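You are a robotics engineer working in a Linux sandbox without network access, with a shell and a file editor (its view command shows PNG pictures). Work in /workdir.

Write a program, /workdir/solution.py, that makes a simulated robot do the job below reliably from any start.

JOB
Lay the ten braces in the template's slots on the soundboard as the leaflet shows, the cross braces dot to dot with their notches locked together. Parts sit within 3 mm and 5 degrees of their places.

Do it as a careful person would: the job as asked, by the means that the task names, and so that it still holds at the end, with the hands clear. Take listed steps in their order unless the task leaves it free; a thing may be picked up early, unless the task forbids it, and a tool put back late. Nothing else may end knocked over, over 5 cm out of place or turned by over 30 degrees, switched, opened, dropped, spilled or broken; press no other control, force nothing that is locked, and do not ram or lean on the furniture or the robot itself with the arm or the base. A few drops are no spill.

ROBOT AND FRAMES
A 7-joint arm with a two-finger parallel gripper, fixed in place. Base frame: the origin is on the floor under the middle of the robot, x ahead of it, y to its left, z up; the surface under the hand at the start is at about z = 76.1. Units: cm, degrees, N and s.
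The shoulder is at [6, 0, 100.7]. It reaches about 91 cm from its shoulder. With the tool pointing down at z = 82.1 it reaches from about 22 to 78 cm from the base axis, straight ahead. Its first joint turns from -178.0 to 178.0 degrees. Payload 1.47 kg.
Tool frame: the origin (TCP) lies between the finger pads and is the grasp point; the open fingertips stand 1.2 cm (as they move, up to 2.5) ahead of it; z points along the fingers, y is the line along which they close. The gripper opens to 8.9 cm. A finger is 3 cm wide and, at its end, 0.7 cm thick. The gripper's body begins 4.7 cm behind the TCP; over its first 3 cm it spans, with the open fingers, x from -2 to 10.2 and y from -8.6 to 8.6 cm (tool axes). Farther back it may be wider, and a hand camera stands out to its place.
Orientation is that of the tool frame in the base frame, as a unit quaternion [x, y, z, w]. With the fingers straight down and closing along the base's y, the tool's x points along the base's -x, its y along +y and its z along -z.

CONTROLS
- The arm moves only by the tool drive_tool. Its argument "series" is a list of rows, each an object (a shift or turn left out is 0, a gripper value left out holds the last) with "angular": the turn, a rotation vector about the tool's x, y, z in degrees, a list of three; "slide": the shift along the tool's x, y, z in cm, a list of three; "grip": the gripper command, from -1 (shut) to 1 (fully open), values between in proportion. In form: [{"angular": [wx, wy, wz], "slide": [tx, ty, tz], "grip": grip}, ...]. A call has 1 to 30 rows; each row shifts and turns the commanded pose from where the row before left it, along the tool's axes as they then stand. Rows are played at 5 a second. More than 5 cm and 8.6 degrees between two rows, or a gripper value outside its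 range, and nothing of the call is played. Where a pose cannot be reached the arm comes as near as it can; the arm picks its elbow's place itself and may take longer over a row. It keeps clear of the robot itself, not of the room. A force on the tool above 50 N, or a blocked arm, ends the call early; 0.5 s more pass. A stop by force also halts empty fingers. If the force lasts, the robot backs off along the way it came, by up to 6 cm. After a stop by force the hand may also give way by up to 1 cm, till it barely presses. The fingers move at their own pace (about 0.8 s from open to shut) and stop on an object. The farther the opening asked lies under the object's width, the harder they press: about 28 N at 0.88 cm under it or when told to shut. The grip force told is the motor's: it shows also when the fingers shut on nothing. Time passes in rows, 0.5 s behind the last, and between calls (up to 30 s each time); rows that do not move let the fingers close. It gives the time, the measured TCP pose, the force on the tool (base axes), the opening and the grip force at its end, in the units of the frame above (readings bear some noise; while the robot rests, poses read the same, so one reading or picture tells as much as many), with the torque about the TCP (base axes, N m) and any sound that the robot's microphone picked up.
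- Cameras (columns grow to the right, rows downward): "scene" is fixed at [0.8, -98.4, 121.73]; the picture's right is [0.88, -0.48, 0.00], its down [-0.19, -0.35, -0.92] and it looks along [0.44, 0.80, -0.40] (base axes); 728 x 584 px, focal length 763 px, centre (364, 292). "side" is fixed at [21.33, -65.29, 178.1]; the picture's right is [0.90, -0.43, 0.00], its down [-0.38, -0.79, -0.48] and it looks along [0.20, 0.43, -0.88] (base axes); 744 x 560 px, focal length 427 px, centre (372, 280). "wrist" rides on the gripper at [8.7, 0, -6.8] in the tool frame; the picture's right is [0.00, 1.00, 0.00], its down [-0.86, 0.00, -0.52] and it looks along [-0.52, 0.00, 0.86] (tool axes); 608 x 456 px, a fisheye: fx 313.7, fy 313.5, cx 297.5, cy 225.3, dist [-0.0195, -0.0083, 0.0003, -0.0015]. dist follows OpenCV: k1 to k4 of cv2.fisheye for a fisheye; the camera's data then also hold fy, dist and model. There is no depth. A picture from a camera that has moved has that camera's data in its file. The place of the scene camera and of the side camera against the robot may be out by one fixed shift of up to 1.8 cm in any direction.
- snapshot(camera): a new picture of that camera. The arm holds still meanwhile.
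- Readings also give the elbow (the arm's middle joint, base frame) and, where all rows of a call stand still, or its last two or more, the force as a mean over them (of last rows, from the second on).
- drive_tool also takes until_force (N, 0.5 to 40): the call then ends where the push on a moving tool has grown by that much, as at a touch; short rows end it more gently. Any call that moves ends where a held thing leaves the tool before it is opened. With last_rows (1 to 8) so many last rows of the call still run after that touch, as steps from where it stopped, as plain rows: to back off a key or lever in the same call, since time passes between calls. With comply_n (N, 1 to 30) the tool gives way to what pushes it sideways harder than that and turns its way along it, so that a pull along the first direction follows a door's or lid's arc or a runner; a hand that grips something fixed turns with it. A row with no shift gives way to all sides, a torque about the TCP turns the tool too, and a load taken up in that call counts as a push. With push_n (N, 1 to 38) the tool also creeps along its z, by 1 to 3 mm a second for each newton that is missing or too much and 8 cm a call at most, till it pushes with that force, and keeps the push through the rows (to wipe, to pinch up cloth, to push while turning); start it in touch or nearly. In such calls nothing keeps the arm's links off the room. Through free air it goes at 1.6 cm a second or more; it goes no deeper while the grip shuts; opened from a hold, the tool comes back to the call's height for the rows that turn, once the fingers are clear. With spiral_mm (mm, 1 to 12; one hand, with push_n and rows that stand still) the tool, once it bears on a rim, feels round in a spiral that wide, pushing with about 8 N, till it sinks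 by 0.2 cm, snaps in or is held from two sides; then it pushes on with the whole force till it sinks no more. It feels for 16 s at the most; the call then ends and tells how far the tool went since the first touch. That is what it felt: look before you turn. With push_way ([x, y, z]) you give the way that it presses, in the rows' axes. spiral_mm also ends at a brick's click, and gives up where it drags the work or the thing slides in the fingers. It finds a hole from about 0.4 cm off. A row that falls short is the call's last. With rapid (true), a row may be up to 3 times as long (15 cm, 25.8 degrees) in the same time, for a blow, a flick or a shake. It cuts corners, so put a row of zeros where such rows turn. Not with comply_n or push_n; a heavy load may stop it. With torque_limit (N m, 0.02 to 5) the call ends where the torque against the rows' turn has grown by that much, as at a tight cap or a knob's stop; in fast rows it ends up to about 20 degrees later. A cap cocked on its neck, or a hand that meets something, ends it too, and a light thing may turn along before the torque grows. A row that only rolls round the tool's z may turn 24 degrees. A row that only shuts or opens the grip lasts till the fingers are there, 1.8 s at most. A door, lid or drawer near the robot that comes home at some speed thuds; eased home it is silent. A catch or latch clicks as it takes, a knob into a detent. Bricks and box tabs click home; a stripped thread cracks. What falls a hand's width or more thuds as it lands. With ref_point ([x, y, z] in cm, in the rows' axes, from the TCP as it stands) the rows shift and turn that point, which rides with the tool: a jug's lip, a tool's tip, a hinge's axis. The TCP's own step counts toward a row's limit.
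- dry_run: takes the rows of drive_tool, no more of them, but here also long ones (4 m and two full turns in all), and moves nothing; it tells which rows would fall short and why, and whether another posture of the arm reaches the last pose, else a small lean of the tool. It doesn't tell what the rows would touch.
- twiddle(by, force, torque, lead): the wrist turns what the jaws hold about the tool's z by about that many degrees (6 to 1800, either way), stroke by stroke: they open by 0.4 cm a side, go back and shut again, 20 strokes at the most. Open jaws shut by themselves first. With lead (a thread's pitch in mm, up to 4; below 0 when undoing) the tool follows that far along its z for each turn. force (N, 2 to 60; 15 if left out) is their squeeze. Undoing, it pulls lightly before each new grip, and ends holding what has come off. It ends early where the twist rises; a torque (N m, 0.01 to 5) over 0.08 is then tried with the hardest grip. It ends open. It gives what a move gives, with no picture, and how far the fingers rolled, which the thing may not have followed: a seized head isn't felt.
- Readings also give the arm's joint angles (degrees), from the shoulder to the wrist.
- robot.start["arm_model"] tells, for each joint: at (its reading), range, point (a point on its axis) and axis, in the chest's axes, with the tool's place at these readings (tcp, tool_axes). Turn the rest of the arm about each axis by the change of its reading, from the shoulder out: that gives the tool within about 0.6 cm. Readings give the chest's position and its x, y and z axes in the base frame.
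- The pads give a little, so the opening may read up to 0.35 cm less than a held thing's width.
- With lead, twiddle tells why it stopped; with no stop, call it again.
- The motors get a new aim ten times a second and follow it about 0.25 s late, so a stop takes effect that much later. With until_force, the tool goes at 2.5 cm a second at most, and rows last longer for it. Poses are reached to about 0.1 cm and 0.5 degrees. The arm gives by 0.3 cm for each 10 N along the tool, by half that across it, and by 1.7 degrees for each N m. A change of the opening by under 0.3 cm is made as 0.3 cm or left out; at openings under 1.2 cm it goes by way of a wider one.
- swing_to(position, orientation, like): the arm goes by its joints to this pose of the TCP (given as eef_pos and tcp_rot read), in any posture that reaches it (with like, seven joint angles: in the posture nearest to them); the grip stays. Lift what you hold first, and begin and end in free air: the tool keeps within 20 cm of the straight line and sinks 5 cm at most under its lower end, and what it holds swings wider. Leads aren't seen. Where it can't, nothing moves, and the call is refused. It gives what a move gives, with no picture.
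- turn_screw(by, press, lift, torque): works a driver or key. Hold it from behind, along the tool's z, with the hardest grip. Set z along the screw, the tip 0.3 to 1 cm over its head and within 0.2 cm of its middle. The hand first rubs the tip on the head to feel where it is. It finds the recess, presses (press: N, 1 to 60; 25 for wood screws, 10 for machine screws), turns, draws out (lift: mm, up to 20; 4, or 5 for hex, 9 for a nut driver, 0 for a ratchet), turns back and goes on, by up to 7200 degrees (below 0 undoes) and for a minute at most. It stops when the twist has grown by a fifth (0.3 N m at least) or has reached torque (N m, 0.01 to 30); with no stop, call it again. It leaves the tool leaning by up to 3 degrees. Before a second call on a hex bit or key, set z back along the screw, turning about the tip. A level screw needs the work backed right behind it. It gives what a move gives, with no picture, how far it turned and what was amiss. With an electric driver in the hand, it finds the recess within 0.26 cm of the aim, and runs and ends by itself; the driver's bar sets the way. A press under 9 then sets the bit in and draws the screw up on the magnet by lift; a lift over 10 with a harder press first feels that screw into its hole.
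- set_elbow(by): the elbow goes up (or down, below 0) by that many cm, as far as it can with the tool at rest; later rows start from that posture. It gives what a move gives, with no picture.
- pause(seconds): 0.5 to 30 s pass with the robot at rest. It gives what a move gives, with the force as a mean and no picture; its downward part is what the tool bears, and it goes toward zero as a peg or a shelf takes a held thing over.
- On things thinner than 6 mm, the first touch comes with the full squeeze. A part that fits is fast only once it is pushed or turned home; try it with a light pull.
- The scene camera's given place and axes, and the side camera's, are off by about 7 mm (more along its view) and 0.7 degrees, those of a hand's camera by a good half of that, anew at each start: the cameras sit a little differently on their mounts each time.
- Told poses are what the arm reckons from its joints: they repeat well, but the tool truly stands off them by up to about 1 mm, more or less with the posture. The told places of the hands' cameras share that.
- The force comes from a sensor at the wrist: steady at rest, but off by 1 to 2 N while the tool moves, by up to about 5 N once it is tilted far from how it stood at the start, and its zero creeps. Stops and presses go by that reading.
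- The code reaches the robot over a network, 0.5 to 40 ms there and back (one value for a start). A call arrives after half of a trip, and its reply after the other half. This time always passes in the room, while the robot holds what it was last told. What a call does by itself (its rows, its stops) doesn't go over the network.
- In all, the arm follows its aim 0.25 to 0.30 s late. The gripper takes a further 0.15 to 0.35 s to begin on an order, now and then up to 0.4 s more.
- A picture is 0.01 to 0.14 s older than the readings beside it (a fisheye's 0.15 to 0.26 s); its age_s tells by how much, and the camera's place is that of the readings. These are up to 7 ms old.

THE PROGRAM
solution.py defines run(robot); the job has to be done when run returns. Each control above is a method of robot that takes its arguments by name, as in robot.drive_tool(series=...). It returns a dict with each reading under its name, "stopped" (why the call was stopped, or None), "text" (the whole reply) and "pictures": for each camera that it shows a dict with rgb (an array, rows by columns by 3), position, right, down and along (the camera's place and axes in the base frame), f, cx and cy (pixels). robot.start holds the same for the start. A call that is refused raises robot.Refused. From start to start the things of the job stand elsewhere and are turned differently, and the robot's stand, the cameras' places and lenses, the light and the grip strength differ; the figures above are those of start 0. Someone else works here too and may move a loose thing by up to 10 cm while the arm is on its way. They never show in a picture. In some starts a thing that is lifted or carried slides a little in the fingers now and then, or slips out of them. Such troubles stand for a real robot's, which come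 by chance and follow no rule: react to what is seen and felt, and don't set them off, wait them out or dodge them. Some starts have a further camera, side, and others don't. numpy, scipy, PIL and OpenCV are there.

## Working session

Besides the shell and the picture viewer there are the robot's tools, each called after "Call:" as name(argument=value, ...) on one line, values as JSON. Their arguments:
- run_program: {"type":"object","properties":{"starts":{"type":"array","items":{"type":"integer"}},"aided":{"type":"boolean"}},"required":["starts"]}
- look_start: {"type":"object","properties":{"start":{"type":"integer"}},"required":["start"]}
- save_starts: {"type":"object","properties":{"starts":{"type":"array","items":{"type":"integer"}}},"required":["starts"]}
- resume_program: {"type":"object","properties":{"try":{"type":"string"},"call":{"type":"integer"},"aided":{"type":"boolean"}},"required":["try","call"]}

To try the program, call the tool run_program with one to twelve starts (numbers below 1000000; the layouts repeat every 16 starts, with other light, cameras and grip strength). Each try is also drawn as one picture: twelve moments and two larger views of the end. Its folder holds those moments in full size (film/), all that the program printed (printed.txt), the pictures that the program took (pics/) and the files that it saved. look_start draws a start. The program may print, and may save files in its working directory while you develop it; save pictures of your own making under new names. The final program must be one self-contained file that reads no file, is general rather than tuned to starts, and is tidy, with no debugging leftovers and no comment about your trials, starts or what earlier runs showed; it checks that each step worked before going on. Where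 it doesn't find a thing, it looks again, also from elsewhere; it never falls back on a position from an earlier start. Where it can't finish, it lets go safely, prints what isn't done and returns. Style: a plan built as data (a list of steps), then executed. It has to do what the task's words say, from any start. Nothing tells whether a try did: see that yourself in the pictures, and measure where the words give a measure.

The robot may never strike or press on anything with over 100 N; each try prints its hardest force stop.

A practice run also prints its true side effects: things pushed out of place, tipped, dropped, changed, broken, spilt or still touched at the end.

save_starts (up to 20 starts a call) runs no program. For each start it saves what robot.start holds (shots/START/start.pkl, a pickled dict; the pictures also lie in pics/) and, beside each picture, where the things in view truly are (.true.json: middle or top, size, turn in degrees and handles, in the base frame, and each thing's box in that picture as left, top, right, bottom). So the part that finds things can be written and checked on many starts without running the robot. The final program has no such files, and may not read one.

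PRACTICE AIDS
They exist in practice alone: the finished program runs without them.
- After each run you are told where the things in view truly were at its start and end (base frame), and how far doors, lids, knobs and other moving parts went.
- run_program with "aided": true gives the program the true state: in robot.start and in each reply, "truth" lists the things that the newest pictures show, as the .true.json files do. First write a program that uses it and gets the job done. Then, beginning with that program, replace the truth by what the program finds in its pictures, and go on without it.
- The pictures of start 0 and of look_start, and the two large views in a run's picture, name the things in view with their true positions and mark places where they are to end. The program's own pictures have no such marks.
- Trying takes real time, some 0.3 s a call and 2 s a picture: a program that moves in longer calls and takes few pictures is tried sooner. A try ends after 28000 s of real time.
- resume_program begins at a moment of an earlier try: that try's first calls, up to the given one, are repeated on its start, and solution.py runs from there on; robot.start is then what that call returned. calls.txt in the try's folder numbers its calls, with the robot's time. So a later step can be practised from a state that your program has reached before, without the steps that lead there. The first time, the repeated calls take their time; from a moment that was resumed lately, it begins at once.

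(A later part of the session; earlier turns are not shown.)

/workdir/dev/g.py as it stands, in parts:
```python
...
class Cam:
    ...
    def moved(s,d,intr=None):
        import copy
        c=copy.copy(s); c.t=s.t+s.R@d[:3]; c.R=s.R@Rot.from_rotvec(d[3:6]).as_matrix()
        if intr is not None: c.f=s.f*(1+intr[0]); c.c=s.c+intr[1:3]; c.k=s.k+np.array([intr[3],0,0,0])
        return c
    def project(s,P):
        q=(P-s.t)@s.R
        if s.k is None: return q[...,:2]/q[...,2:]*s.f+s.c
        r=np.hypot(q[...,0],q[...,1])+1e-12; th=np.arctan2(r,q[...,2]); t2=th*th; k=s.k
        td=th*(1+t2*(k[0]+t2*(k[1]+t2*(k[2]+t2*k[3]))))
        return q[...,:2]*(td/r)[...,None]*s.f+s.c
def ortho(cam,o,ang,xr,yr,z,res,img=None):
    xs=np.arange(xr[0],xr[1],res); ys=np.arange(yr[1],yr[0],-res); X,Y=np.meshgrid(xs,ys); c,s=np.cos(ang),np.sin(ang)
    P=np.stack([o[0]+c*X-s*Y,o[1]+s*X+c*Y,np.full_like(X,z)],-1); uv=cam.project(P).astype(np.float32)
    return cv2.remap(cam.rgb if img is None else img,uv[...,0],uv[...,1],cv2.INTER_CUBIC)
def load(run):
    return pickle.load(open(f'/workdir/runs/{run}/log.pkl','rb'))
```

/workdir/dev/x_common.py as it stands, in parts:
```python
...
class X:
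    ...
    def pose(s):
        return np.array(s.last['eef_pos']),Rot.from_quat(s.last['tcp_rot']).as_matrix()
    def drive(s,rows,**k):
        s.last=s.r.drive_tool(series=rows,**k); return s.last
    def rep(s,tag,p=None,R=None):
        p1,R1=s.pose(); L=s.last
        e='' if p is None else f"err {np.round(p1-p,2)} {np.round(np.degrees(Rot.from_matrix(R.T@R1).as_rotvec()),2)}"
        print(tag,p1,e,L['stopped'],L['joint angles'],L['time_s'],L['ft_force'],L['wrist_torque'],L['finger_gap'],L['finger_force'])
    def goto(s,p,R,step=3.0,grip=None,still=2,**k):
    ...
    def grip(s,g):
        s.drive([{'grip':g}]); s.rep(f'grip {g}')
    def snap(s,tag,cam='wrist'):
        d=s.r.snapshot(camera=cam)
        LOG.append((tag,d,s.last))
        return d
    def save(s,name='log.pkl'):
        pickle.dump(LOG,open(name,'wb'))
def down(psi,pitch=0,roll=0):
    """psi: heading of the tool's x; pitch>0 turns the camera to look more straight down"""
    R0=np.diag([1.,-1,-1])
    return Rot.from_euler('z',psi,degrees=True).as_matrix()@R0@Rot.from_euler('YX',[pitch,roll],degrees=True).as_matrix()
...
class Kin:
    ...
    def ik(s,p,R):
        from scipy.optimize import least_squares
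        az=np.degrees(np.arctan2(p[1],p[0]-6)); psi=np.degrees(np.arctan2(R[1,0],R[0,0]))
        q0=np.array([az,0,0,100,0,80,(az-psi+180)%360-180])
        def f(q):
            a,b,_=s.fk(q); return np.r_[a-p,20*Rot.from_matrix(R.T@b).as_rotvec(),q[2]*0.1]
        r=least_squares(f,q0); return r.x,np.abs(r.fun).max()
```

View /tmp/a.png

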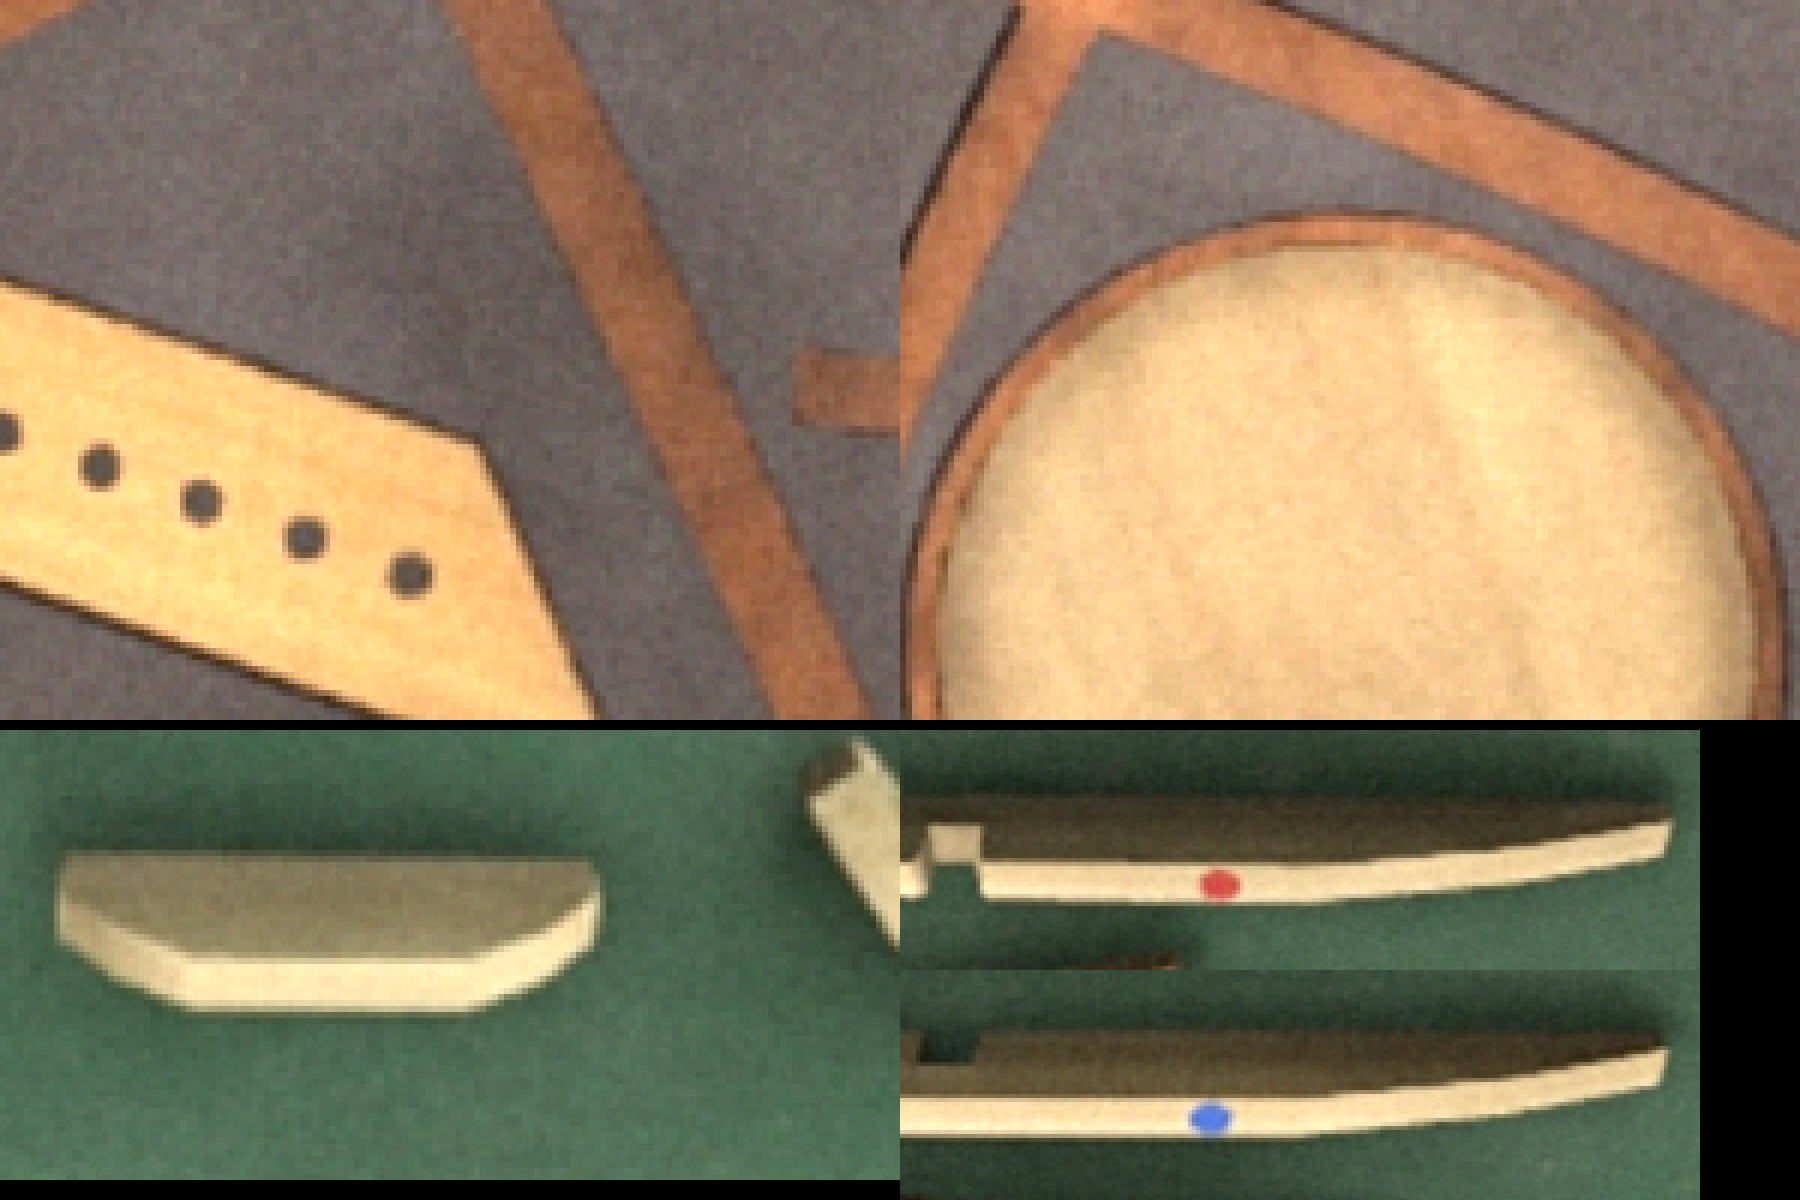

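```bash
cd /workdir; cat > dev/ba.py <<'EOF'
import sys; sys.path.insert(0,'/workdir/dev')
from g import *
from scipy.optimize import least_squares
from scipy.ndimage import gaussian_filter1d
L=load('005_start0'); cams=[Cam(L[i][1]['pictures']['wrist']) for i in range(21)]
def fingermask(uv):
    u,v=uv[...,0],uv[...,1]
    return (u<8)|(u>600)|(v<8)|(v>430)|(np.hypot(u-304,v-228)>305)|((v>282)&((u<205)|(u>408)))
# dots first
def blob(c,kind):
    a=c.rgb.astype(float); R,G,B=a[...,0],a[...,1],a[...,2]
    m=(B-R if kind else R-1.5*G-0.5*B+20)
    m=gaussian_filter(m,1); P=np.array([42-0.6+(-8.3 if kind else 8.3),-8-5.1,76.3]); uv=c.project(P)
    if fingermask(uv) or fingermask(uv+12) or fingermask(uv-12): return None
    x0,y0=max(0,int(uv[0])-22),max(0,int(uv[1])-22); w=m[y0:y0+44,x0:x0+44]; w=np.clip(w-0.6*w.max(),0,None); yy,xx=np.mgrid[:w.shape[0],:w.shape[1]]
    return np.array([x0+(w*xx).sum()/w.sum(),y0+(w*yy).sum()/w.sum()])
obs=[(i,k,blob(c,k)) for i,c in enumerate(cams) for k in (0,1)]; obs=[o for o in obs if o[2] is not None]
def f(x):
    return np.concatenate([cams[i].moved(x[:6]).project(np.r_[x[6+2*k:8+2*k],x[10]])-uv for i,k,uv in obs])
r=least_squares(f,np.r_[np.zeros(6),49.7,-13.1,33.1,-13.1,76.3],loss='soft_l1'); print(r.x,np.degrees(r.x[3:6]),np.std(r.fun),len(obs)); print(r.fun.reshape(-1,2).T)
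he=r.x[:6]; red,blue=r.x[6:8],r.x[8:10]; z=r.x[10]
ay=(blue-red)/np.linalg.norm(blue-red); ang=np.arctan2(ay[1],ay[0])-np.pi/2; o=(red+blue)/2+6.45*np.array([np.cos(ang),np.sin(ang)])
pickle.dump((he,o,ang,z),open('/tmp/init.pkl','wb'))
ims=[ortho(cams[i].moved(he),o,ang,(-23,27),(-18,18),z,0.03) for i in (0,1,2,3,5,6)]
im=np.clip(np.percentile(np.array(ims),65,axis=0)*1.5,0,255).astype(np.uint8)
for x in range(-22,27,2):
    u=int((x+23)/0.03); cv2.line(im,(u,0),(u,12),(255,255,0)); cv2.putText(im,str(x),(u-8,28),0,0.45,(255,255,0))
for y in range(-16,18,2):
    v=int((18-y)/0.03); cv2.line(im,(0,v),(12,v),(255,255,0)); cv2.putText(im,str(y),(14,v+4),0,0.45,(255,255,0))
Image.fromarray(im).save('/tmp/a.png'); print(o,np.degrees(ang),z)
EOF
python3 dev/ba.py
```

```text
[ -0.404  -0.184   0.682   0.001   0.003  -0.005  49.584 -12.641  33.474 -12.657  76.429] [ 0.078  0.161 -0.265] 0.38567069438604057 29
[[-0.257 -0.215 -0.064  0.021 -0.387 -0.126 -0.064 -0.582 -0.23  -0.005 -0.033  0.275  0.493  0.084 -0.275  0.43   0.582 -0.848 -0.279 -0.7   -0.381  0.032  0.268  0.336  0.268 -0.108  0.561  0.889
   0.195]
 [ 0.122 -0.047 -0.044  0.244 -0.216  0.212 -0.529  0.211 -0.124  0.366 -0.075 -0.289 -0.253 -0.406 -0.83  -0.082  0.062  0.27   0.134  0.44   0.21  -1.24  -0.103 -0.219  0.338  0.295  0.572  0.037
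   0.273]]
[41.523 -6.199] -269.9460578194029 76.4288850320657
```

View /tmp/a.png

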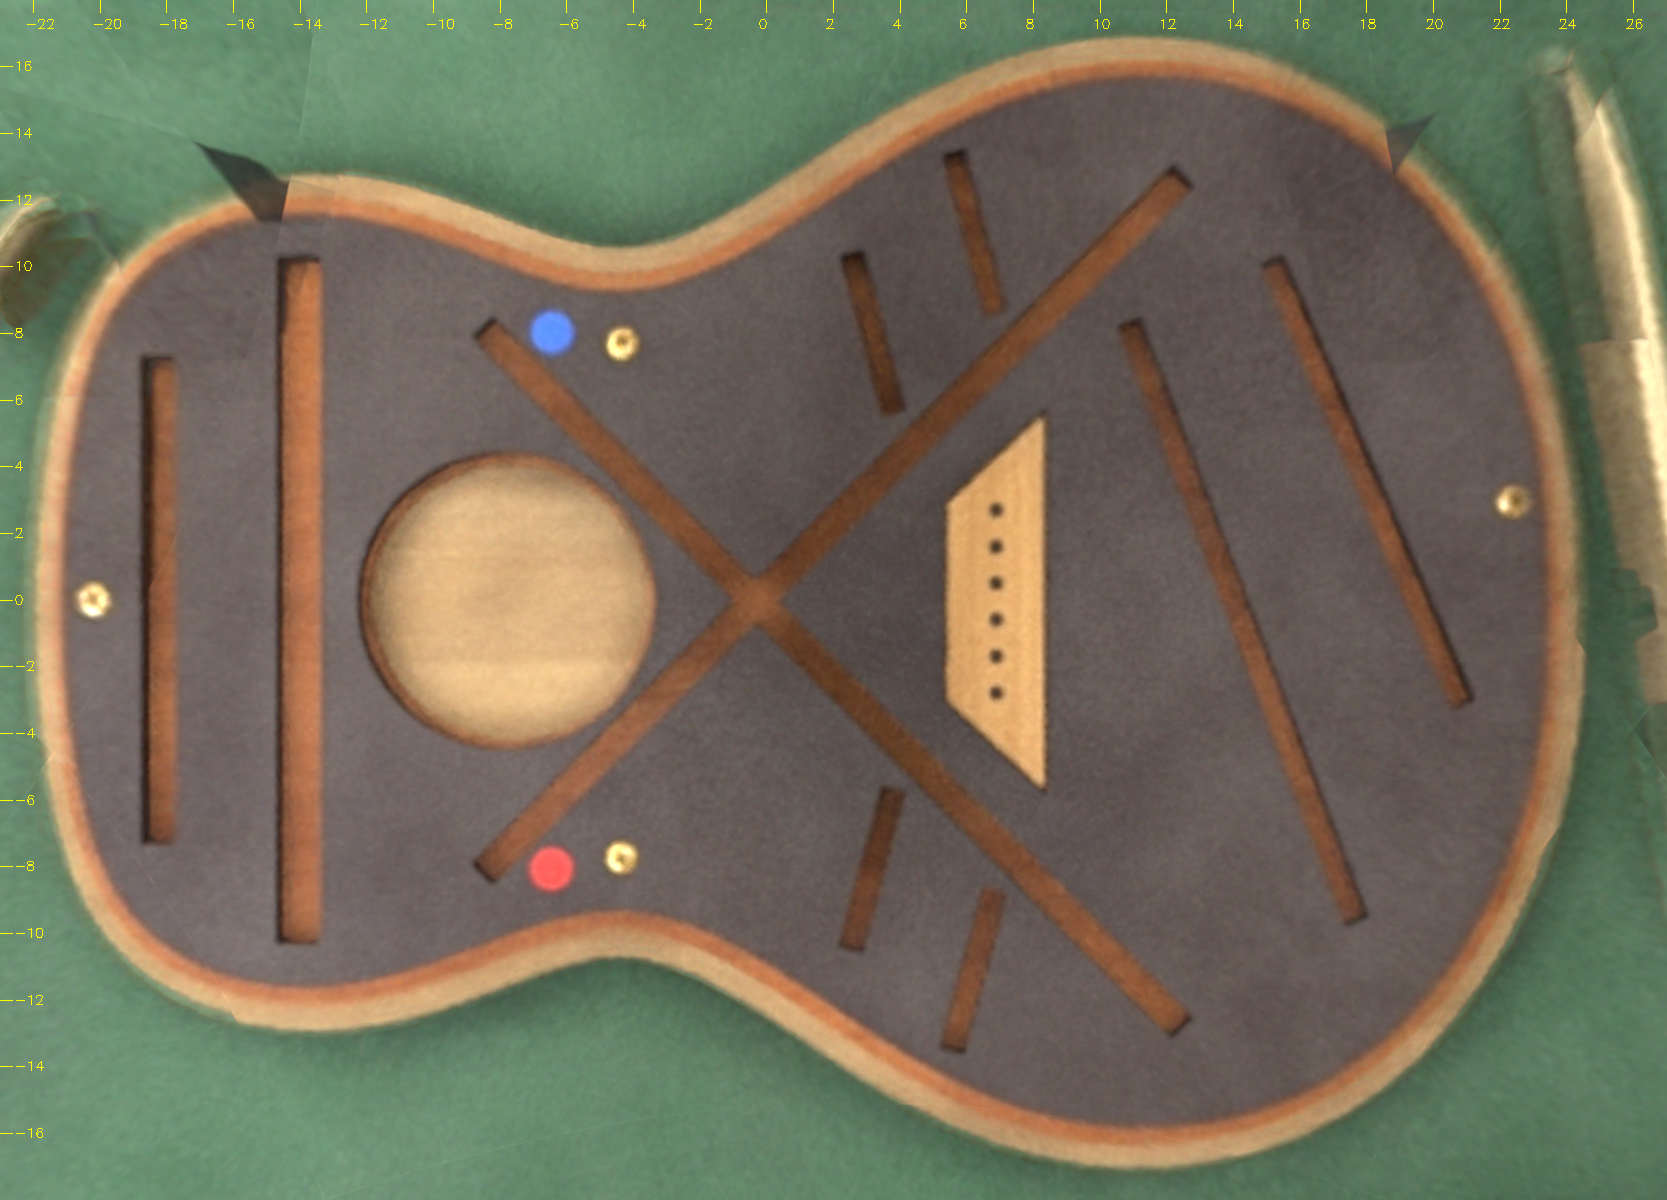

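```bash
cd /workdir; cat > dev/ba2.py <<'EOF'
import sys; sys.path.insert(0,'/workdir/dev')
from g import *
from scipy.optimize import least_squares
from scipy.ndimage import gaussian_filter1d
L=load('005_start0'); cams=[Cam(L[i][1]['pictures']['wrist']) for i in range(21)]
he,o,ang,z=pickle.load(open('/tmp/init.pkl','rb'))
o=o-0.26*np.array([np.cos(ang),np.sin(ang)])
def px(u,v): return np.array([u*0.03-23+0.26,18-v*0.03])
def fingermask(uv):
    u,v=uv[...,0],uv[...,1]
    return (u<8)|(u>600)|(v<8)|(v>430)|(np.hypot(u-304,v-228)>305)|((v>282)&((u<205)|(u>408)))
raw=[((1182,177),(485,870),30),((1180,1025),(485,328),30),((1128,322),(1357,920),27),((1272,260),(1463,703),27),((300,257),(300,943),44),((159,355),(159,844),35),
 ((851,254),(894,411),27),((954,152),(995,313),27),((851,948),(894,789),27),((952,1050),(995,888),27)]
S=[]
for a,b,w in raw:
    a,b=px(*a),px(*b); S.append([*(a+b)/2,np.arctan2(*(b-a)[::-1]),np.linalg.norm(b-a),w*0.03])
S=np.array(S)
out=np.array([px(*p) for p in [(1547,600),(1535,470),(1500,330),(1430,200),(1300,105),(1140,75),(1000,103),(850,185),(720,265),(620,292),(520,270),(420,232),(310,213),(200,235),(120,300),(78,420),(63,600)]])
ph=np.arctan2(out[:,1],out[:,0]); from scipy.interpolate import CubicSpline
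NK=37; kn=np.linspace(0,np.pi,NK); rk=CubicSpline(ph,np.hypot(*out.T),bc_type='clamped')(kn)
extra=np.array([px(508,600)[0],4.47, -6.2,8.06,0.65,0.0, 5.67,2.9,8.64,5.65,0.3])
M0=np.r_[S.ravel(),extra,rk]
def model(M):
    S=M[:50].reshape(10,5); hx,hr,dx,dy,dr,dz,b0,by0,b1,by1,bz=M[50:61]; rk=M[61:]
    P=[];N=[];K=[]
    def add(p,n,k,z=0):
        p=np.atleast_2d(p); P.append(np.c_[p,np.full(len(p),z)]); N.append(np.c_[np.broadcast_to(n,p.shape),np.zeros(len(p))]); K.append(np.full(len(p),k))
    for i,(cx,cy,a,l,w) in enumerate(S):
        u=np.array([np.cos(a),np.sin(a)]); n=np.array([-u[1],u[0]]); c=np.array([cx,cy]); l0=M0[5*i+3]
        t=np.linspace(-l0/2+.4,l0/2-.4,int(l0/0.4))
        if i<2: t=t[np.abs(t-3.15)>0.9]
        for s in (1,-1):
            add(c+t[:,None]*u+s*n*w/2,s*n,i); add(c+s*u*l/2+np.array([-.15,0,.15])[:,None]*n,s*u,i)
    a=np.linspace(0,2*np.pi,60,endpoint=False); n=np.c_[np.cos(a),np.sin(a)]
    add(np.array([hx,0])+hr*n,n,10)
    add(np.array([dx,-dy])+dr*n[::4],n[::4],11,dz); add(np.array([dx,dy])+dr*n[::4],n[::4],12,dz)
    cor=np.array([[b0,by0],[b1,by1],[b1,-by1],[b0,-by0]])
    for j in range(4):
        a,b=cor[j],cor[(j+1)%4]; t=np.linspace(.12,.88,[8,20,8,12][j]); d=(b-a)/np.linalg.norm(b-a); add(a+t[:,None]*(b-a),np.array([-d[1],d[0]]),13,bz)
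    cs=CubicSpline(kn,rk,bc_type='clamped'); a=np.linspace(-np.pi,np.pi,240,endpoint=False); r=cs(np.abs(a)); dr_=cs(np.abs(a),1)*np.sign(a)
    e=np.c_[np.cos(a),np.sin(a)]; tt=np.c_[-e[:,1],e[:,0]]; n=e*r[:,None]-tt*dr_[:,None]; n/=np.linalg.norm(n,axis=1)[:,None]
    add(e*r[:,None],-n,14)
    return np.concatenate(P),np.concatenate(N),np.concatenate(K)   # normals point to the template's top
def world(P,b,vec=False):
    R=Rot.from_euler('z',b[3]).as_matrix(); return P@R.T+(0 if vec else b[:3])
def chans(c):
    a=c.rgb.astype(np.float32); R,G,B=a[...,0],a[...,1],a[...,2]
    return {'s':B-0.3*R,'r':-(R-G),'b':-(B-R),'p':-(R+G)/2}
CH=[chans(c) for c in cams]
def search(c,ch,P,N,K,rng):
    uv=c.project(P); T=np.cross(N,[0,0,1.]); t=c.project(P+0.02*T)-uv; t/=np.linalg.norm(t,axis=1)[:,None]; n=np.c_[-t[:,1],t[:,0]]; n*=np.sign(np.sum(n*(c.project(P+0.02*N)-uv),1))[:,None]
    st=0.25; s=np.arange(-rng-3,rng+3.01,st); G=uv[:,None,None]+s[None,:,None,None]*n[:,None,None]+np.array([-1.5,0,1.5])[None,None,:,None]*t[:,None,None]
    prof=np.zeros((len(P),len(s)))
    for key,m in (('s',(K<=10)|(K==14)),('r',K==11),('b',K==12),('p',K==13)):
        g=G[m].reshape(m.sum(),-1,2).astype(np.float32); prof[m]=cv2.remap(ch[key],g[...,0],g[...,1],cv2.INTER_LINEAR).reshape(m.sum(),-1,3).mean(2)
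    d=gaussian_filter1d(prof,0.8/st,axis=1,order=1)/st; k0=int(3/st); j=k0+np.argmax(d[:,k0:-k0],1); i=np.arange(len(P))
    a,b,e=d[i,j-1],d[i,j],d[i,j+1]; off=s[j]+st*0.5*(a-e)/np.minimum(a-2*b+e,-1e-6)
    v=(c.t-P); ok=(b>3)&(b>=a)&(b>=e)&~fingermask(uv)&(v[:,2]/np.linalg.norm(v,axis=1)>0.55)
    return np.flatnonzero(ok),(uv+off[:,None]*n)[ok],n[ok]
nM=len(M0); nV=len(cams)
x=np.r_[he,np.zeros(4),o,z,ang,M0,np.zeros(6*nV)]
def unpack(x): return x[:6],x[6:10],x[10:14],x[14:14+nM],x[14+nM:].reshape(nV,6)
FREE_INTR=len(sys.argv)>1
def res(x,obs,only=None):
    he,intr,b,M,V=unpack(x); P=world(model(M)[0],b); r=[]
    for i,(idx,uv,n) in enumerate(obs):
        r.append(np.sum((cams[i].moved(V[i]).moved(he,intr).project(P[idx])-uv)*n,1))
    return np.concatenate(r)
for it,rng in enumerate([4,3,2,2,1.5,1.5]):
    he,intr,b,M,V=unpack(x); P,N,K=model(M); P=world(P,b); N=world(N,b,True)
    obs=[search(c.moved(V[i]).moved(he,intr),CH[i],P,N,K,rng) for i,c in enumerate(cams)]
    vid=np.concatenate([np.full(len(o_[0]),i) for i,o_ in enumerate(obs)])
    for k in range(2):
        r=res(x,obs); J=np.zeros((len(r),len(x)))
        for j in range(14+nM):
            y=x.copy(); y[j]+=1e-5; J[:,j]=(res(y,obs)-r)/1e-5
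        for j in range(6):
            y=x.copy(); y[14+nM+j::6]+=1e-5; J[np.arange(len(r)),14+nM+6*vid+j]=(res(y,obs)-r)/1e-5
        w=1/(1+(r/0.4)**2)/0.4**2
        pr=np.r_[np.full(6,1e-2),np.full(4,1e-3 if FREE_INTR else 1e12),np.full(4,1e-6),np.full(nM,1e-1),np.tile(np.r_[np.full(3,1/0.03**2),np.full(3,1/0.001**2)],nV)]
        x0=x.copy(); x0[6:10]=0; x0[14+nM:]=0
        x=x-np.linalg.solve(J.T@(J*w[:,None])+np.diag(pr),J.T@(w*r)+pr*(x-x0))
    print(it,len(r),np.median(np.abs(r))*1.48)
he,intr,b,M,V=unpack(x)
print('he',he[:3],np.degrees(he[3:]),'intr',intr*[100,1,1,100],'b',b[:3],np.degrees(b[3]))
S=M[:50].reshape(10,5).copy(); S[:,2]=np.degrees(S[:,2]); print(S); print(M[50:61]); print(M[61:]); print(np.c_[V[:,:3],np.degrees(V[:,3:])])
KK=np.concatenate([K[o_[0]] for o_ in obs]); print([round(float(np.median(np.abs(r[KK==k]))*1.48),2) for k in range(15)])
pickle.dump((he,intr,b,M,V),open('/workdir/dev/ba.pkl','wb'))
EOF
time python3 dev/ba2.py free | head -24; python3 dev/ba2.py
```

```text
0 17104 0.40053431449245225
1 17136 0.31247339820889947
2 17038 0.2955025168840531
3 17025 0.29297009298895976
4 16906 0.2881772887876666
5 16904 0.2879123849892002
he [-0.35  -0.15   0.636] [ 0.055  0.119 -0.243] intr [-0.466  0.486  0.338  0.064] b [41.532 -6.282 76.515] -270.0276831099808
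[[   2.052    2.308 -135.027   29.825    0.94 ]
 [   2.042   -2.298  134.991   29.822    0.929]
 [  14.393   -0.607  -69.128   19.335    0.776]
 [  18.161    3.608  -66.736   14.662    0.767]
 [ -14.016    0.011  -90.006   20.713    1.322]
 [ -18.245    0.007  -89.979   14.692    1.01 ]
 [   3.254    8.066  -75.024    5.022    0.758]
 [   6.313   11.118  -75.095    5.037    0.755]
 [   3.249   -8.055   74.923    5.033    0.77 ]
 [   6.298  -11.102   74.963    5.032    0.778]]
[-7.767  4.487 -6.383  8.051  0.616  0.06   5.547  2.968  8.402  5.634 -0.128]
[23.561 23.603 23.648 23.687 23.643 23.478 23.227 22.821 22.239 21.417 20.422 19.214 17.832 16.376 14.844 13.461 12.289 11.411 10.74  10.284  9.986  9.885  9.969 10.214 10.788 11.807 13.535 15.829
 17.996 19.567 20.663 21.236 21.325 21.218 21.069 20.966 21.029]
[[ 0.015  0.003  0.087  0.028  0.003  0.034]
 [ 0.015  0.001 -0.004 -0.125 -0.004  0.015]
 [ 0.004 -0.016  0.024 -0.069 -0.013 -0.045]
 [ 0.007  0.002  0.018 -0.011  0.003 -0.04 ]
0 17104 0.4042636360299814
1 17150 0.31310971849682034
2 17046 0.2971777348547797
3 17030 0.29285642621513264
4 16899 0.2883743294787495
5 16888 0.286672339008842
he [-0.353 -0.151  0.541] [ 0.084  0.036 -0.249] intr [-0.  0.  0. -0.] b [41.531 -6.185 76.561] -270.0274118307724
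[[   1.956    2.301 -135.02    29.733    0.938]
 [   1.949   -2.292  134.994   29.731    0.928]
 [  14.265   -0.602  -69.129   19.278    0.773]
 [  18.021    3.599  -66.729   14.614    0.764]
 [ -14.055    0.011  -90.004   20.637    1.32 ]
 [ -18.265    0.008  -89.984   14.632    1.004]
 [   3.157    8.045  -75.005    5.006    0.756]
 [   6.206   11.086  -75.082    5.02     0.752]
 [   3.153   -8.034   74.919    5.018    0.768]
 [   6.194  -11.07    74.934    5.014    0.776]]
[-7.828  4.475 -6.451  8.028  0.614  0.062  5.444  2.961  8.292  5.619 -0.122]
[23.4   23.442 23.482 23.527 23.489 23.33  23.078 22.686 22.116 21.309 20.337 19.157 17.798 16.361 14.862 13.484 12.321 11.442 10.767 10.298  9.997  9.878  9.959 10.187 10.741 11.728 13.423 15.731
 17.921 19.518 20.636 21.215 21.323 21.213 21.057 20.966 21.034]
[[ 0.018 -0.004  0.064  0.04  -0.009  0.037]
 [ 0.016  0.005 -0.008 -0.127 -0.009  0.009]
 [ 0.003 -0.023  0.012 -0.077 -0.019 -0.046]
 [ 0.003 -0.006  0.011 -0.029  0.008 -0.041]
 [-0.027 -0.007  0.055  0.037 -0.108 -0.021]
 [ 0.002 -0.045  0.049 -0.112  0.037 -0.069]
 [ 0.01  -0.017 -0.011 -0.069  0.031  0.056]
 [-0.012 -0.026  0.08  -0.057 -0.044 -0.038]
 [ 0.025  0.04  -0.015  0.068  0.02  -0.008]
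 [ 0.041 -0.051 -0.011 -0.145 -0.312 -0.056]
 [-0.031 -0.006  0.005 -0.005  0.066  0.049]
 [ 0.009  0.028  0.052  0.012 -0.06  -0.028]
 [ 0.01   0.026  0.005  0.051 -0.125 -0.055]
 [-0.044 -0.013 -0.058  0.236  0.067 -0.049]
 [-0.032 -0.026 -0.023  0.052  0.134  0.02 ]
 [-0.03   0.015 -0.04   0.199  0.1    0.038]
 [-0.003 -0.017 -0.008 -0.053  0.067  0.021]
 [-0.023  0.033 -0.041  0.008  0.188  0.073]
 [ 0.02   0.034 -0.03  -0.044 -0.055 -0.014]
 [ 0.017  0.037 -0.042  0.017  0.039  0.046]
 [ 0.027  0.023 -0.045 -0.003 -0.017  0.074]]
[0.32, 0.3, 0.31, 0.28, 0.28, 0.17, 0.26, 0.28, 0.22, 0.22, 0.23, 0.14, 0.16, 0.12, 0.58]
real	0m8.324s
user	0m9.439s
sys	0m0.340s
```

```bash
cd /workdir; cat dev/x_common.py > solution.py; cat >> solution.py <<'EOF'
def run(robot):
    x=X(robot); K=Kin(robot.start)
    def swing(p,R):
        q,_=K.ik(np.array(p,float),R)
        x.last=robot.swing_to(position=[float(v) for v in p],orientation=[float(v) for v in Rot.from_matrix(R).as_quat()],like=[float(v) for v in q]); x.rep(f'swing',np.array(p),R)
    def st(tag):
        p,R=x.pose(); print(tag,p,np.round(np.degrees(Rot.from_matrix(R0.T@R).as_rotvec()),2),x.last['time_s'])
    R0=down(0); swing([44,-4,84],R0)
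    Z={'slide':[0,0,0]}
    def step(tag,rows,**k):
        x.drive(rows+[Z],**k); st(tag); x.snap('micro '+tag)
    for i in range(2): step('zero',[Z])
    for d in (0.02,0.02,0.02,-0.02,0.05,0.05,-0.05,-0.05,0.1,-0.1,0.3,-0.3): step(f'y {d}',[{'slide':[0,d,0]}])
    for d in (0.1,0.1,-0.1,0.3,-0.3,1,-1): step(f'yaw {d}',[{'angular':[0,0,d]}])
    for d in (0.1,0.2,0.3,0.5,1,-1,2,-2): step(f'z {d}',[{'slide':[0,0,d]}])
    for i in range(2): step('z 5x0.2 uf',[{'slide':[0,0,0.2]}]*5,until_force=3)
    x.grip(-0.7)
    x.goto([48,-4,80],R0); x.goto([48,-4,78.4],R0,step=0.1,still=0,until_force=2); x.goto([48,-4,81],R0)
    B=np.array([41.531,-6.185,76.5]); RB=Rot.from_euler('z',89.973,degrees=True).as_matrix()
    T={t['name']:t for t in robot.start['truth']}
    def do(t,psi,slot,spsi,off=0):
        R=down(psi); c=np.array(t['centre'])+R[:,0]*off; c[2]=74+2.47+0.65
        swing(c+[0,0,8],R); x.grip(-0.55); x.snap('above'); x.goto(c+[0,0,2],R); x.snap('near'); x.goto(c,R,step=0.5); x.snap('at'); x.grip(-1); x.snap('held'); x.goto(c+[0,0,8],R); x.snap('lifted')
        R=down(spsi+89.973); s=B+RB@[slot[0],slot[1],0]+R[:,0]*off; s[2]=76.5+2.47+0.65
        swing(s+[0,0,5],R); x.goto(s+[0,0,0.4],R); x.snap('hover'); x.snap('hover','scene')
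        x.goto(s+[0,0,-0.8],R,step=0.1,still=0,until_force=3); x.snap('down'); x.grip(-0.7); x.goto(s+[0,0,6],R); x.snap('done')
    do(T['red-dotted cross brace'],-7,(1.956,2.301),-135.02)
    do(T['wide transverse brace'],-7,(-14.055,0),-90)
    do([t for t in robot.start['truth'] if t['name']=='finger brace'][1],-35,(3.155,8.04),-75)
    x.save()
EOF
```

```text
(no output)
```

Call:
run_program(starts=[0], aided=true)

```text
start 0: the program ran to its end; ended at 99 s after 127 calls; force stops 0; side effects: none; picture: runs/006_start0/film.png
truly, at the start (base frame, cm): red-dotted cross brace middle [46.1, 29.1, 74.8], turned -7.0 degrees; blue-dotted cross brace middle [37.8, 22.1, 74.8], turned 10.0 degrees; long tone bar middle [45.5, 45.5, 74.7], turned 54.0 degrees; short tone bar middle [57.5, -46.6, 74.7], turned -170.0 degrees; wide transverse brace middle [35.1, -35.6, 74.8], turned -7.0 degrees; narrow transverse brace middle [70.9, -33.5, 74.7], turned 26.0 degrees; finger brace middle [40.3, -56.9, 74.7], turned 50.0 degrees; finger brace middle [25.9, -41.3, 74.7], turned 145.0 degrees; finger brace middle [39.9, -50.9, 74.7], turned 95.0 degrees; finger brace middle [30.3, -30.3, 74.7], turned -36.0 degrees; leaflet middle [75.8, 1.8, 87.3], turned -77.0 degrees
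truly, at the end (base frame, cm): red-dotted cross brace middle [39.2, -4.3, 76.9], turned -45.0 degrees; blue-dotted cross brace middle [37.8, 22.1, 74.8], turned 10.0 degrees; long tone bar middle [45.5, 45.5, 74.7], turned 54.0 degrees; short tone bar middle [57.5, -46.6, 74.7], turned -170.0 degrees; wide transverse brace middle [41.6, -20.2, 76.9], turned 0.0 degrees; narrow transverse brace middle [70.9, -33.5, 74.7], turned 26.0 degrees; finger brace middle [40.3, -56.9, 74.7], turned 50.0 degrees; finger brace middle [33.5, -3.0, 76.8], turned -165.0 degrees; finger brace middle [39.9, -50.9, 74.7], turned 95.0 degrees; finger brace middle [30.3, -30.3, 74.7], turned -36.0 degrees; leaflet middle [75.8, 1.8, 87.3], turned -77.0 degrees
0.03 0.46] [0.   0.23 0.09] stopped in row 11: the force on the tool changed by as much as was asked; the commanded pose now lies on the row's line, as far along as the tool got [-34.6, 7.0, 4.9, 141.6, -0.9, 31.2, -28.9] 79.5 [-0.5, -0.3, 0.8] [0.05, -0.02, 0.01] 1.2 27.8
grip -0.7 [ 41.57 -20.21  79.26]  None [-34.6, 7.1, 4.9, 141.6, -0.9, 31.3, -28.9] 81.0 [-0.3, -0.4, 0.2] [0.06, -0.04, 0.01] 1.29 0.0
goto [ 41.56 -20.32  85.64] err [ 0.04 -0.08  0.02] [ 0.34 -0.34 -0.03] None [-34.4, -1.5, 4.7, 138.5, 0.3, 43.4, -30.0] 82.6 [-0.1, -0.2, -0.1] [0.04, -0.02, 0.0] 1.29 0.1
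swing [ 25.87 -41.41  85.18] err [-0.03 -0.11  0.06] [ 0.07 -0.14  0.28] None [-64.2, 7.5, -0.2, 128.4, 0.1, 44.3, -29.1] 83.9 [-0.4, -0.2, 0.1] [0.01, -0.05, 0.0] 1.29 0.0
grip -0.55 [ 25.92 -41.32  85.16]  None [-64.0, 7.3, -0.2, 128.6, 0.1, 44.2, -29.5] 85.1 [0.1, -0.4, -0.2] [0.05, 0.01, 0.0] 2.01 0.0
goto [ 25.96 -41.26  79.09] err [ 0.06  0.04 -0.03] [0.   0.   0.28] None [-63.5, 14.7, -0.7, 131.0, 0.3, 34.2, -29.2] 86.6 [-0.2, -0.1, 0.0] [0.01, -0.02, 0.01] 2.01 0.0
goto [ 25.85 -41.35  77.17] err [-0.05 -0.05  0.05] [ 0.   0.  -0.2] None [-63.6, 17.5, -0.8, 131.2, 0.4, 31.2, -29.9] 88.4 [-0.6, 0.0, 0.0] [0.01, -0.09, 0.01] 2.01 0.1
grip -1 [ 25.85 -41.35  77.16]  None [-63.6, 17.5, -0.8, 131.2, 0.4, 31.2, -29.9] 89.5 [-0.5, 0.0, 0.0] [-0.01, -0.08, 0.01] 0.63 27.3
goto [ 25.81 -41.28  85.1 ] err [-0.09  0.02 -0.02] [-0.26  0.32  0.28] None [-62.8, 7.0, -1.5, 129.3, 0.3, 43.3, -29.3] 91.1 [-0.5, -0.2, -0.2] [0.02, -0.07, -0.01] 0.63 27.6
swing [33.5  -3.   84.62] err [0.01 0.03 0.  ] [ 0.03 -0.23 -0.09] None [-6.2, -27.5, 0.1, 164.5, -0.1, 43.1, -21.0] 93.0 [-0.2, -0.3, -0.1] [0.05, -0.04, 0.0] 0.63 27.2
goto [33.47 -3.04 80.09] err [-0.02 -0.01  0.07] [-0.04  0.34  0.04] None [-6.1, -18.4, -0.3, 167.6, 0.1, 30.5, -21.4] 94.3 [-0.3, -0.2, -0.1] [0.04, -0.03, 0.01] 0.63 27.8
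goto [33.52 -3.05 79.29] err [ 0.03 -0.02  0.47] [0.08 0.24 0.04] stopped in row 9: the force on the tool changed by as much as was asked; the commanded pose now lies on the row's line, as far along as the tool got [-6.1, -16.4, -0.4, 167.8, 0.1, 28.4, -21.5] 96.7 [-0.8, -0.4, 0.7] [0.06, -0.08, 0.0] 0.63 27.7
grip -0.7 [33.53 -3.04 79.29]  None [-6.3, -16.3, 0.2, 167.6, -0.5, 28.6, -20.6] 97.9 [-0.6, -0.3, -0.1] [0.04, -0.09, 0.0] 1.29 0.0
goto [33.48 -3.1  85.66] err [-0.01 -0.07  0.04] [ 0.36 -0.07  0.04] None [-6.1, -29.3, -0.6, 163.8, 0.0, 45.7, -21.6] 99.4 [-0.3, -0.5, -0.1] [0.08, -0.05, 0.0] 1.29 0.1
```

```bash
cd /workdir; cat $(ls -d runs/*|tail -1)/printed.txt | sed 's/stopped in row.*got/TOUCH/' | sed -E 's/(None|TOUCH) \[[^]]*\]/\1/' | cut -c1-190
```

```text
swing [43.96 -4.03 84.03] err [-0.04 -0.03  0.03] [-0.11 -0.11  0.23] None 4.1 [-0.1, -0.3, 0.1] [0.04, -0.03, 0.01] 8.88 0.0
zero [43.97 -4.04 84.05] [-0.11 -0.11  0.23] 5.0
zero [43.97 -4.04 84.04] [-0.11 -0.11  0.23] 6.0
y 0.02 [43.97 -4.04 84.04] [-0.11 -0.11  0.23] 6.9
y 0.02 [43.97 -4.04 84.04] [-0.11 -0.11  0.23] 7.9
y 0.02 [43.97 -4.04 84.04] [-0.11 -0.11  0.23] 8.8
y -0.02 [43.97 -4.04 84.04] [-0.11 -0.11  0.23] 9.8
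y 0.05 [43.97 -4.04 84.04] [-0.11 -0.11  0.23] 10.8
y 0.05 [44.02 -4.18 84.06] [-0.11 -0.11  0.34] 11.7
y -0.05 [43.98 -4.05 84.03] [-0.11 -0.11  0.23] 12.7
y -0.05 [43.98 -4.06 84.03] [-0.11 -0.11  0.23] 13.7
y 0.1 [44.02 -4.2  84.02] [-0.11 -0.11  0.34] 14.6
y -0.1 [43.96 -4.04 84.02] [-0.11 -0.11  0.23] 15.6
y 0.3 [43.98 -4.3  84.02] [-0.11 -0.11  0.34] 16.5
y -0.3 [44.   -4.06 84.03] [-0.11 -0.11  0.23] 17.5
yaw 0.1 [43.99 -4.07 84.02] [-0.11 -0.11  0.23] 18.4
yaw 0.1 [43.99 -4.07 84.03] [-0.11 -0.11  0.23] 19.4
yaw -0.1 [43.99 -4.07 84.03] [-0.11 -0.11  0.23] 20.4
yaw 0.3 [43.99 -4.07 84.02] [-0.11 -0.11  0.23] 21.3
yaw -0.3 [43.99 -4.07 84.03] [-0.11 -0.11  0.23] 22.3
yaw 1 [43.99 -4.07 84.02] [-0.11 -0.11  1.26] 23.2
yaw -1 [43.99 -4.07 84.03] [-0.11 -0.11  0.23] 24.2
z 0.1 [43.99 -4.08 83.92] [-0.11 -0.11  0.34] 25.1
z 0.2 [43.99 -4.09 83.72] [-0.11 -0.11  0.23] 26.1
z 0.3 [44.01 -4.08 83.41] [-0.11 -0.11  0.23] 27.1
z 0.5 [43.99 -4.04 82.89] [-0.11 -0.11  0.23] 28.0
z 1 [44.01 -4.03 81.93] [-0.11 -0.11  0.23] 29.0
z -1 [43.97 -4.03 82.89] [-0.11 -0.11  0.34] 29.9
z 2 [43.95 -3.99 80.92] [-0.11 -0.11  0.34] 30.9
z -2 [44.   -4.04 82.91] [-0.11  0.    0.23] 31.8
z 5x0.2 uf [43.98 -4.06 81.84] [-0.11 -0.11  0.34] 33.6
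z 5x0.2 uf [44.01 -4.06 80.9 ] [-0.11 -0.11  0.34] 35.4
grip -0.7 [44.01 -4.06 80.9 ]  None 37.1 [0.0, 0.0, 0.0] [0.0, -0.01, 0.0] 1.35 0.0
goto [48.04 -3.98 79.97] err [ 0.04  0.02 -0.03] [-0.11 -0.11 -0.23] None 38.5 [-0.5, -0.1, 0.0] [0.01, -0.08, 0.0] 1.35 0.1
goto [48.02 -3.93 79.1 ] err [0.02 0.07 0.7 ] [ 0.34  0.11 -0.23] TOUCH 41.2 [-0.3, -0.1, 0.0] [0.01, -0.05, 0.01] 1.35 0.1
goto [47.94 -4.03 80.97] err [-0.06 -0.03 -0.03] [-0.34  0.23  0.34] None 42.3 [-0.3, -0.1, -0.4] [0.02, -0.05, 0.0] 1.35 0.1
swing [46.12 28.97 85.15] err [ 0.02 -0.13  0.03] [ 0.01  0.11 -0.23] None 44.8 [-0.3, -0.5, 0.0] [0.06, -0.05, 0.0] 1.35 0.1
grip -0.55 [46.07 29.12 85.14]  None 46.7 [-0.8, -0.3, 0.0] [0.05, -0.13, 0.0] 1.95 0.1
goto [46.12 29.08 79.11] err [ 0.02 -0.02 -0.01] [-0.24 -0.1   0.34] None 48.3 [-0.1, -0.3, -0.2] [0.04, -0.03, 0.01] 1.95 0.1
goto [46.11 29.04 77.03] err [ 0.01 -0.06 -0.09] [ 0.11 -0.01 -0.12] None 50.1 [-0.4, -0.1, 0.0] [0.01, -0.07, 0.01] 1.95 0.0
grip -1 [46.11 29.06 77.14]  None 51.4 [0.0, -0.2, 0.4] [0.02, -0.03, -0.02] 0.81 28.0
goto [46.08 29.17 85.09] err [-0.02  0.07 -0.03] [ 0.23 -0.01 -0.12] None 53.0 [-0.2, -0.2, -0.5] [0.03, -0.03, 0.0] 0.81 27.7
swing [39.32 -4.16 84.62] err [0.09 0.07 0.  ] [-0.26 -0.02  0.13] None 55.4 [-0.1, -0.2, -0.2] [0.02, -0.02, 0.01] 0.81 28.2
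goto [39.15 -4.28 80.01] err [-0.08 -0.05 -0.01] [ 0.32 -0.13 -0.02] None 57.5 [-0.2, -0.5, 0.0] [0.07, -0.04, 0.0] 0.81 27.8
goto [39.28 -4.24 79.22] err [ 0.05 -0.01  0.4 ] [ 0.11 -0.04  0.13] TOUCH 60.4 [-0.4, -0.5, 0.3] [-0.03, -0.14, 0.0] 0.81 27.8
grip -0.7 [39.27 -4.24 79.22]  None 61.8 [-0.3, -0.5, 0.1] [0.07, -0.05, 0.01] 1.29 0.0
goto [39.19 -4.21 85.59] err [-0.04  0.02 -0.03] [-0.27  0.24 -0.38] None 63.4 [-0.4, -0.3, -0.2] [0.04, -0.06, 0.01] 1.29 0.1
swing [ 35.13 -35.65  85.11] err [ 0.03 -0.05 -0.01] [-0.11  0.01 -0.  ] None 65.7 [-0.6, -0.2, -0.1] [0.03, -0.08, 0.0] 1.29 0.0
grip -0.55 [ 35.13 -35.63  85.1 ]  None 66.9 [-0.4, -0.3, -0.2] [0.06, -0.06, 0.0] 2.01 0.0
goto [ 35.05 -35.57  79.09] err [-0.05  0.03 -0.03] [-0.11  0.01 -0.  ] None 68.2 [-0.2, -0.1, -0.2] [0.02, -0.03, 0.01] 2.01 0.1
goto [ 35.14 -35.55  77.2 ] err [0.04 0.05 0.08] [-0.11  0.01 -0.  ] None 70.0 [-0.1, -0.2, -0.2] [0.04, -0.02, 0.0] 2.01 0.1
grip -1 [ 35.14 -35.56  77.2 ]  None 71.1 [-0.2, -0.4, 0.0] [0.06, -0.07, 0.01] 1.2 27.8
goto [ 35.08 -35.63  85.09] err [-0.02 -0.03 -0.03] [-0.13 -0.22 -0.  ] None 72.7 [0.0, -0.3, -0.3] [0.06, 0.01, 0.0] 1.2 27.9
swing [ 41.51 -20.33  84.62] err [-0.01 -0.09  0.  ] [-0.11  0.   -0.14] None 74.6 [-0.5, -0.5, -0.1] [0.07, -0.08, 0.01] 1.2 27.6
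goto [ 41.55 -20.16  80.02] err [ 0.03  0.08 -0.  ] [-0.11  0.   -0.14] None 76.7 [-0.3, -0.1, -0.1] [0.02, -0.04, 0.01] 1.2 28.0
goto [ 41.57 -20.21  79.28] err [0.05 0.03 0.46] [0.   0.23 0.09] TOUCH 79.5 [-0.5, -0.3, 0.8] [0.05, -0.02, 0.01] 1.2 27.8
grip -0.7 [ 41.57 -20.21  79.26]  None 81.0 [-0.3, -0.4, 0.2] [0.06, -0.04, 0.01] 1.29 0.0
goto [ 41.56 -20.32  85.64] err [ 0.04 -0.08  0.02] [ 0.34 -0.34 -0.03] None 82.6 [-0.1, -0.2, -0.1] [0.04, -0.02, 0.0] 1.29 0.1
swing [ 25.87 -41.41  85.18] err [-0.03 -0.11  0.06] [ 0.07 -0.14  0.28] None 83.9 [-0.4, -0.2, 0.1] [0.01, -0.05, 0.0] 1.29 0.0
grip -0.55 [ 25.92 -41.32  85.16]  None 85.1 [0.1, -0.4, -0.2] [0.05, 0.01, 0.0] 2.01 0.0
goto [ 25.96 -41.26  79.09] err [ 0.06  0.04 -0.03] [0.   0.   0.28] None 86.6 [-0.2, -0.1, 0.0] [0.01, -0.02, 0.01] 2.01 0.0
goto [ 25.85 -41.35  77.17] err [-0.05 -0.05  0.05] [ 0.   0.  -0.2] None 88.4 [-0.6, 0.0, 0.0] [0.01, -0.09, 0.01] 2.01 0.1
grip -1 [ 25.85 -41.35  77.16]  None 89.5 [-0.5, 0.0, 0.0] [-0.01, -0.08, 0.01] 0.63 27.3
goto [ 25.81 -41.28  85.1 ] err [-0.09  0.02 -0.02] [-0.26  0.32  0.28] None 91.1 [-0.5, -0.2, -0.2] [0.02, -0.07, -0.01] 0.63 27.6
swing [33.5  -3.   84.62] err [0.01 0.03 0.  ] [ 0.03 -0.23 -0.09] None 93.0 [-0.2, -0.3, -0.1] [0.05, -0.04, 0.0] 0.63 27.2
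goto [33.47 -3.04 80.09] err [-0.02 -0.01  0.07] [-0.04  0.34  0.04] None 94.3 [-0.3, -0.2, -0.1] [0.04, -0.03, 0.01] 0.63 27.8
goto [33.52 -3.05 79.29] err [ 0.03 -0.02  0.47] [0.08 0.24 0.04] TOUCH 96.7 [-0.8, -0.4, 0.7] [0.06, -0.08, 0.0] 0.63 27.7
grip -0.7 [33.53 -3.04 79.29]  None 97.9 [-0.6, -0.3, -0.1] [0.04, -0.09, 0.0] 1.29 0.0
goto [33.48 -3.1  85.66] err [-0.01 -0.07  0.04] [ 0.36 -0.07  0.04] None 99.4 [-0.3, -0.5, -0.1] [0.08, -0.05, 0.0] 1.29 0.1
```

```bash
cd /workdir; cat > /tmp/t.py <<'EOF'
import sys; sys.path.insert(0,'/workdir/dev')
from g import *
L=[l for l in load('006_start0') if not l[0].startswith('micro') and 'wrist' in l[1]['pictures']]
W=Image.new('RGB',(1824,1368))
for i,n in enumerate([0,3,5,13,14,15,17,19,21]):
    W.paste(Image.fromarray(L[n][1]['pictures']['wrist']['rgb']),((i%3)*608,(i//3)*456)); print(L[n][0])
W.save('/tmp/a.png')
EOF
python3 /tmp/t.py
cat dev/x_common.py > solution.py; cat >> solution.py <<'EOF'
def run(robot):
    x=X(robot); K=Kin(robot.start); out=[]
    def swing(p,R):
        q,_=K.ik(np.array(p,float),R)
        x.last=robot.swing_to(position=[float(v) for v in p],orientation=[float(v) for v in Rot.from_matrix(R).as_quat()],like=[float(v) for v in q])
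    for p0,R0 in (([44,-4,84],down(0)),([40,25,84],down(-37))):
      swing(p0,R0)
      for key,ax,d in (('slide',1,0.025),('slide',0,0.025),('slide',2,0.025),('angular',2,0.1),('angular',1,0.1),('angular',0,0.1)):
        c=0
        for s in [1]*12+[-1]*12:
            v=[0,0,0]; v[ax]=s*d; c+=s*d
            x.drive([{key:v}]); p,R=x.pose()
            out.append((key,ax,c,*(R0.T@(p-p0)),*np.degrees(Rot.from_matrix(R0.T@R).as_rotvec()),*x.last['joint angles']))
    pickle.dump(out,open('sweep.pkl','wb'))
EOF
```

```text
above
held
hover
hover
down
done
near
held
hover
```

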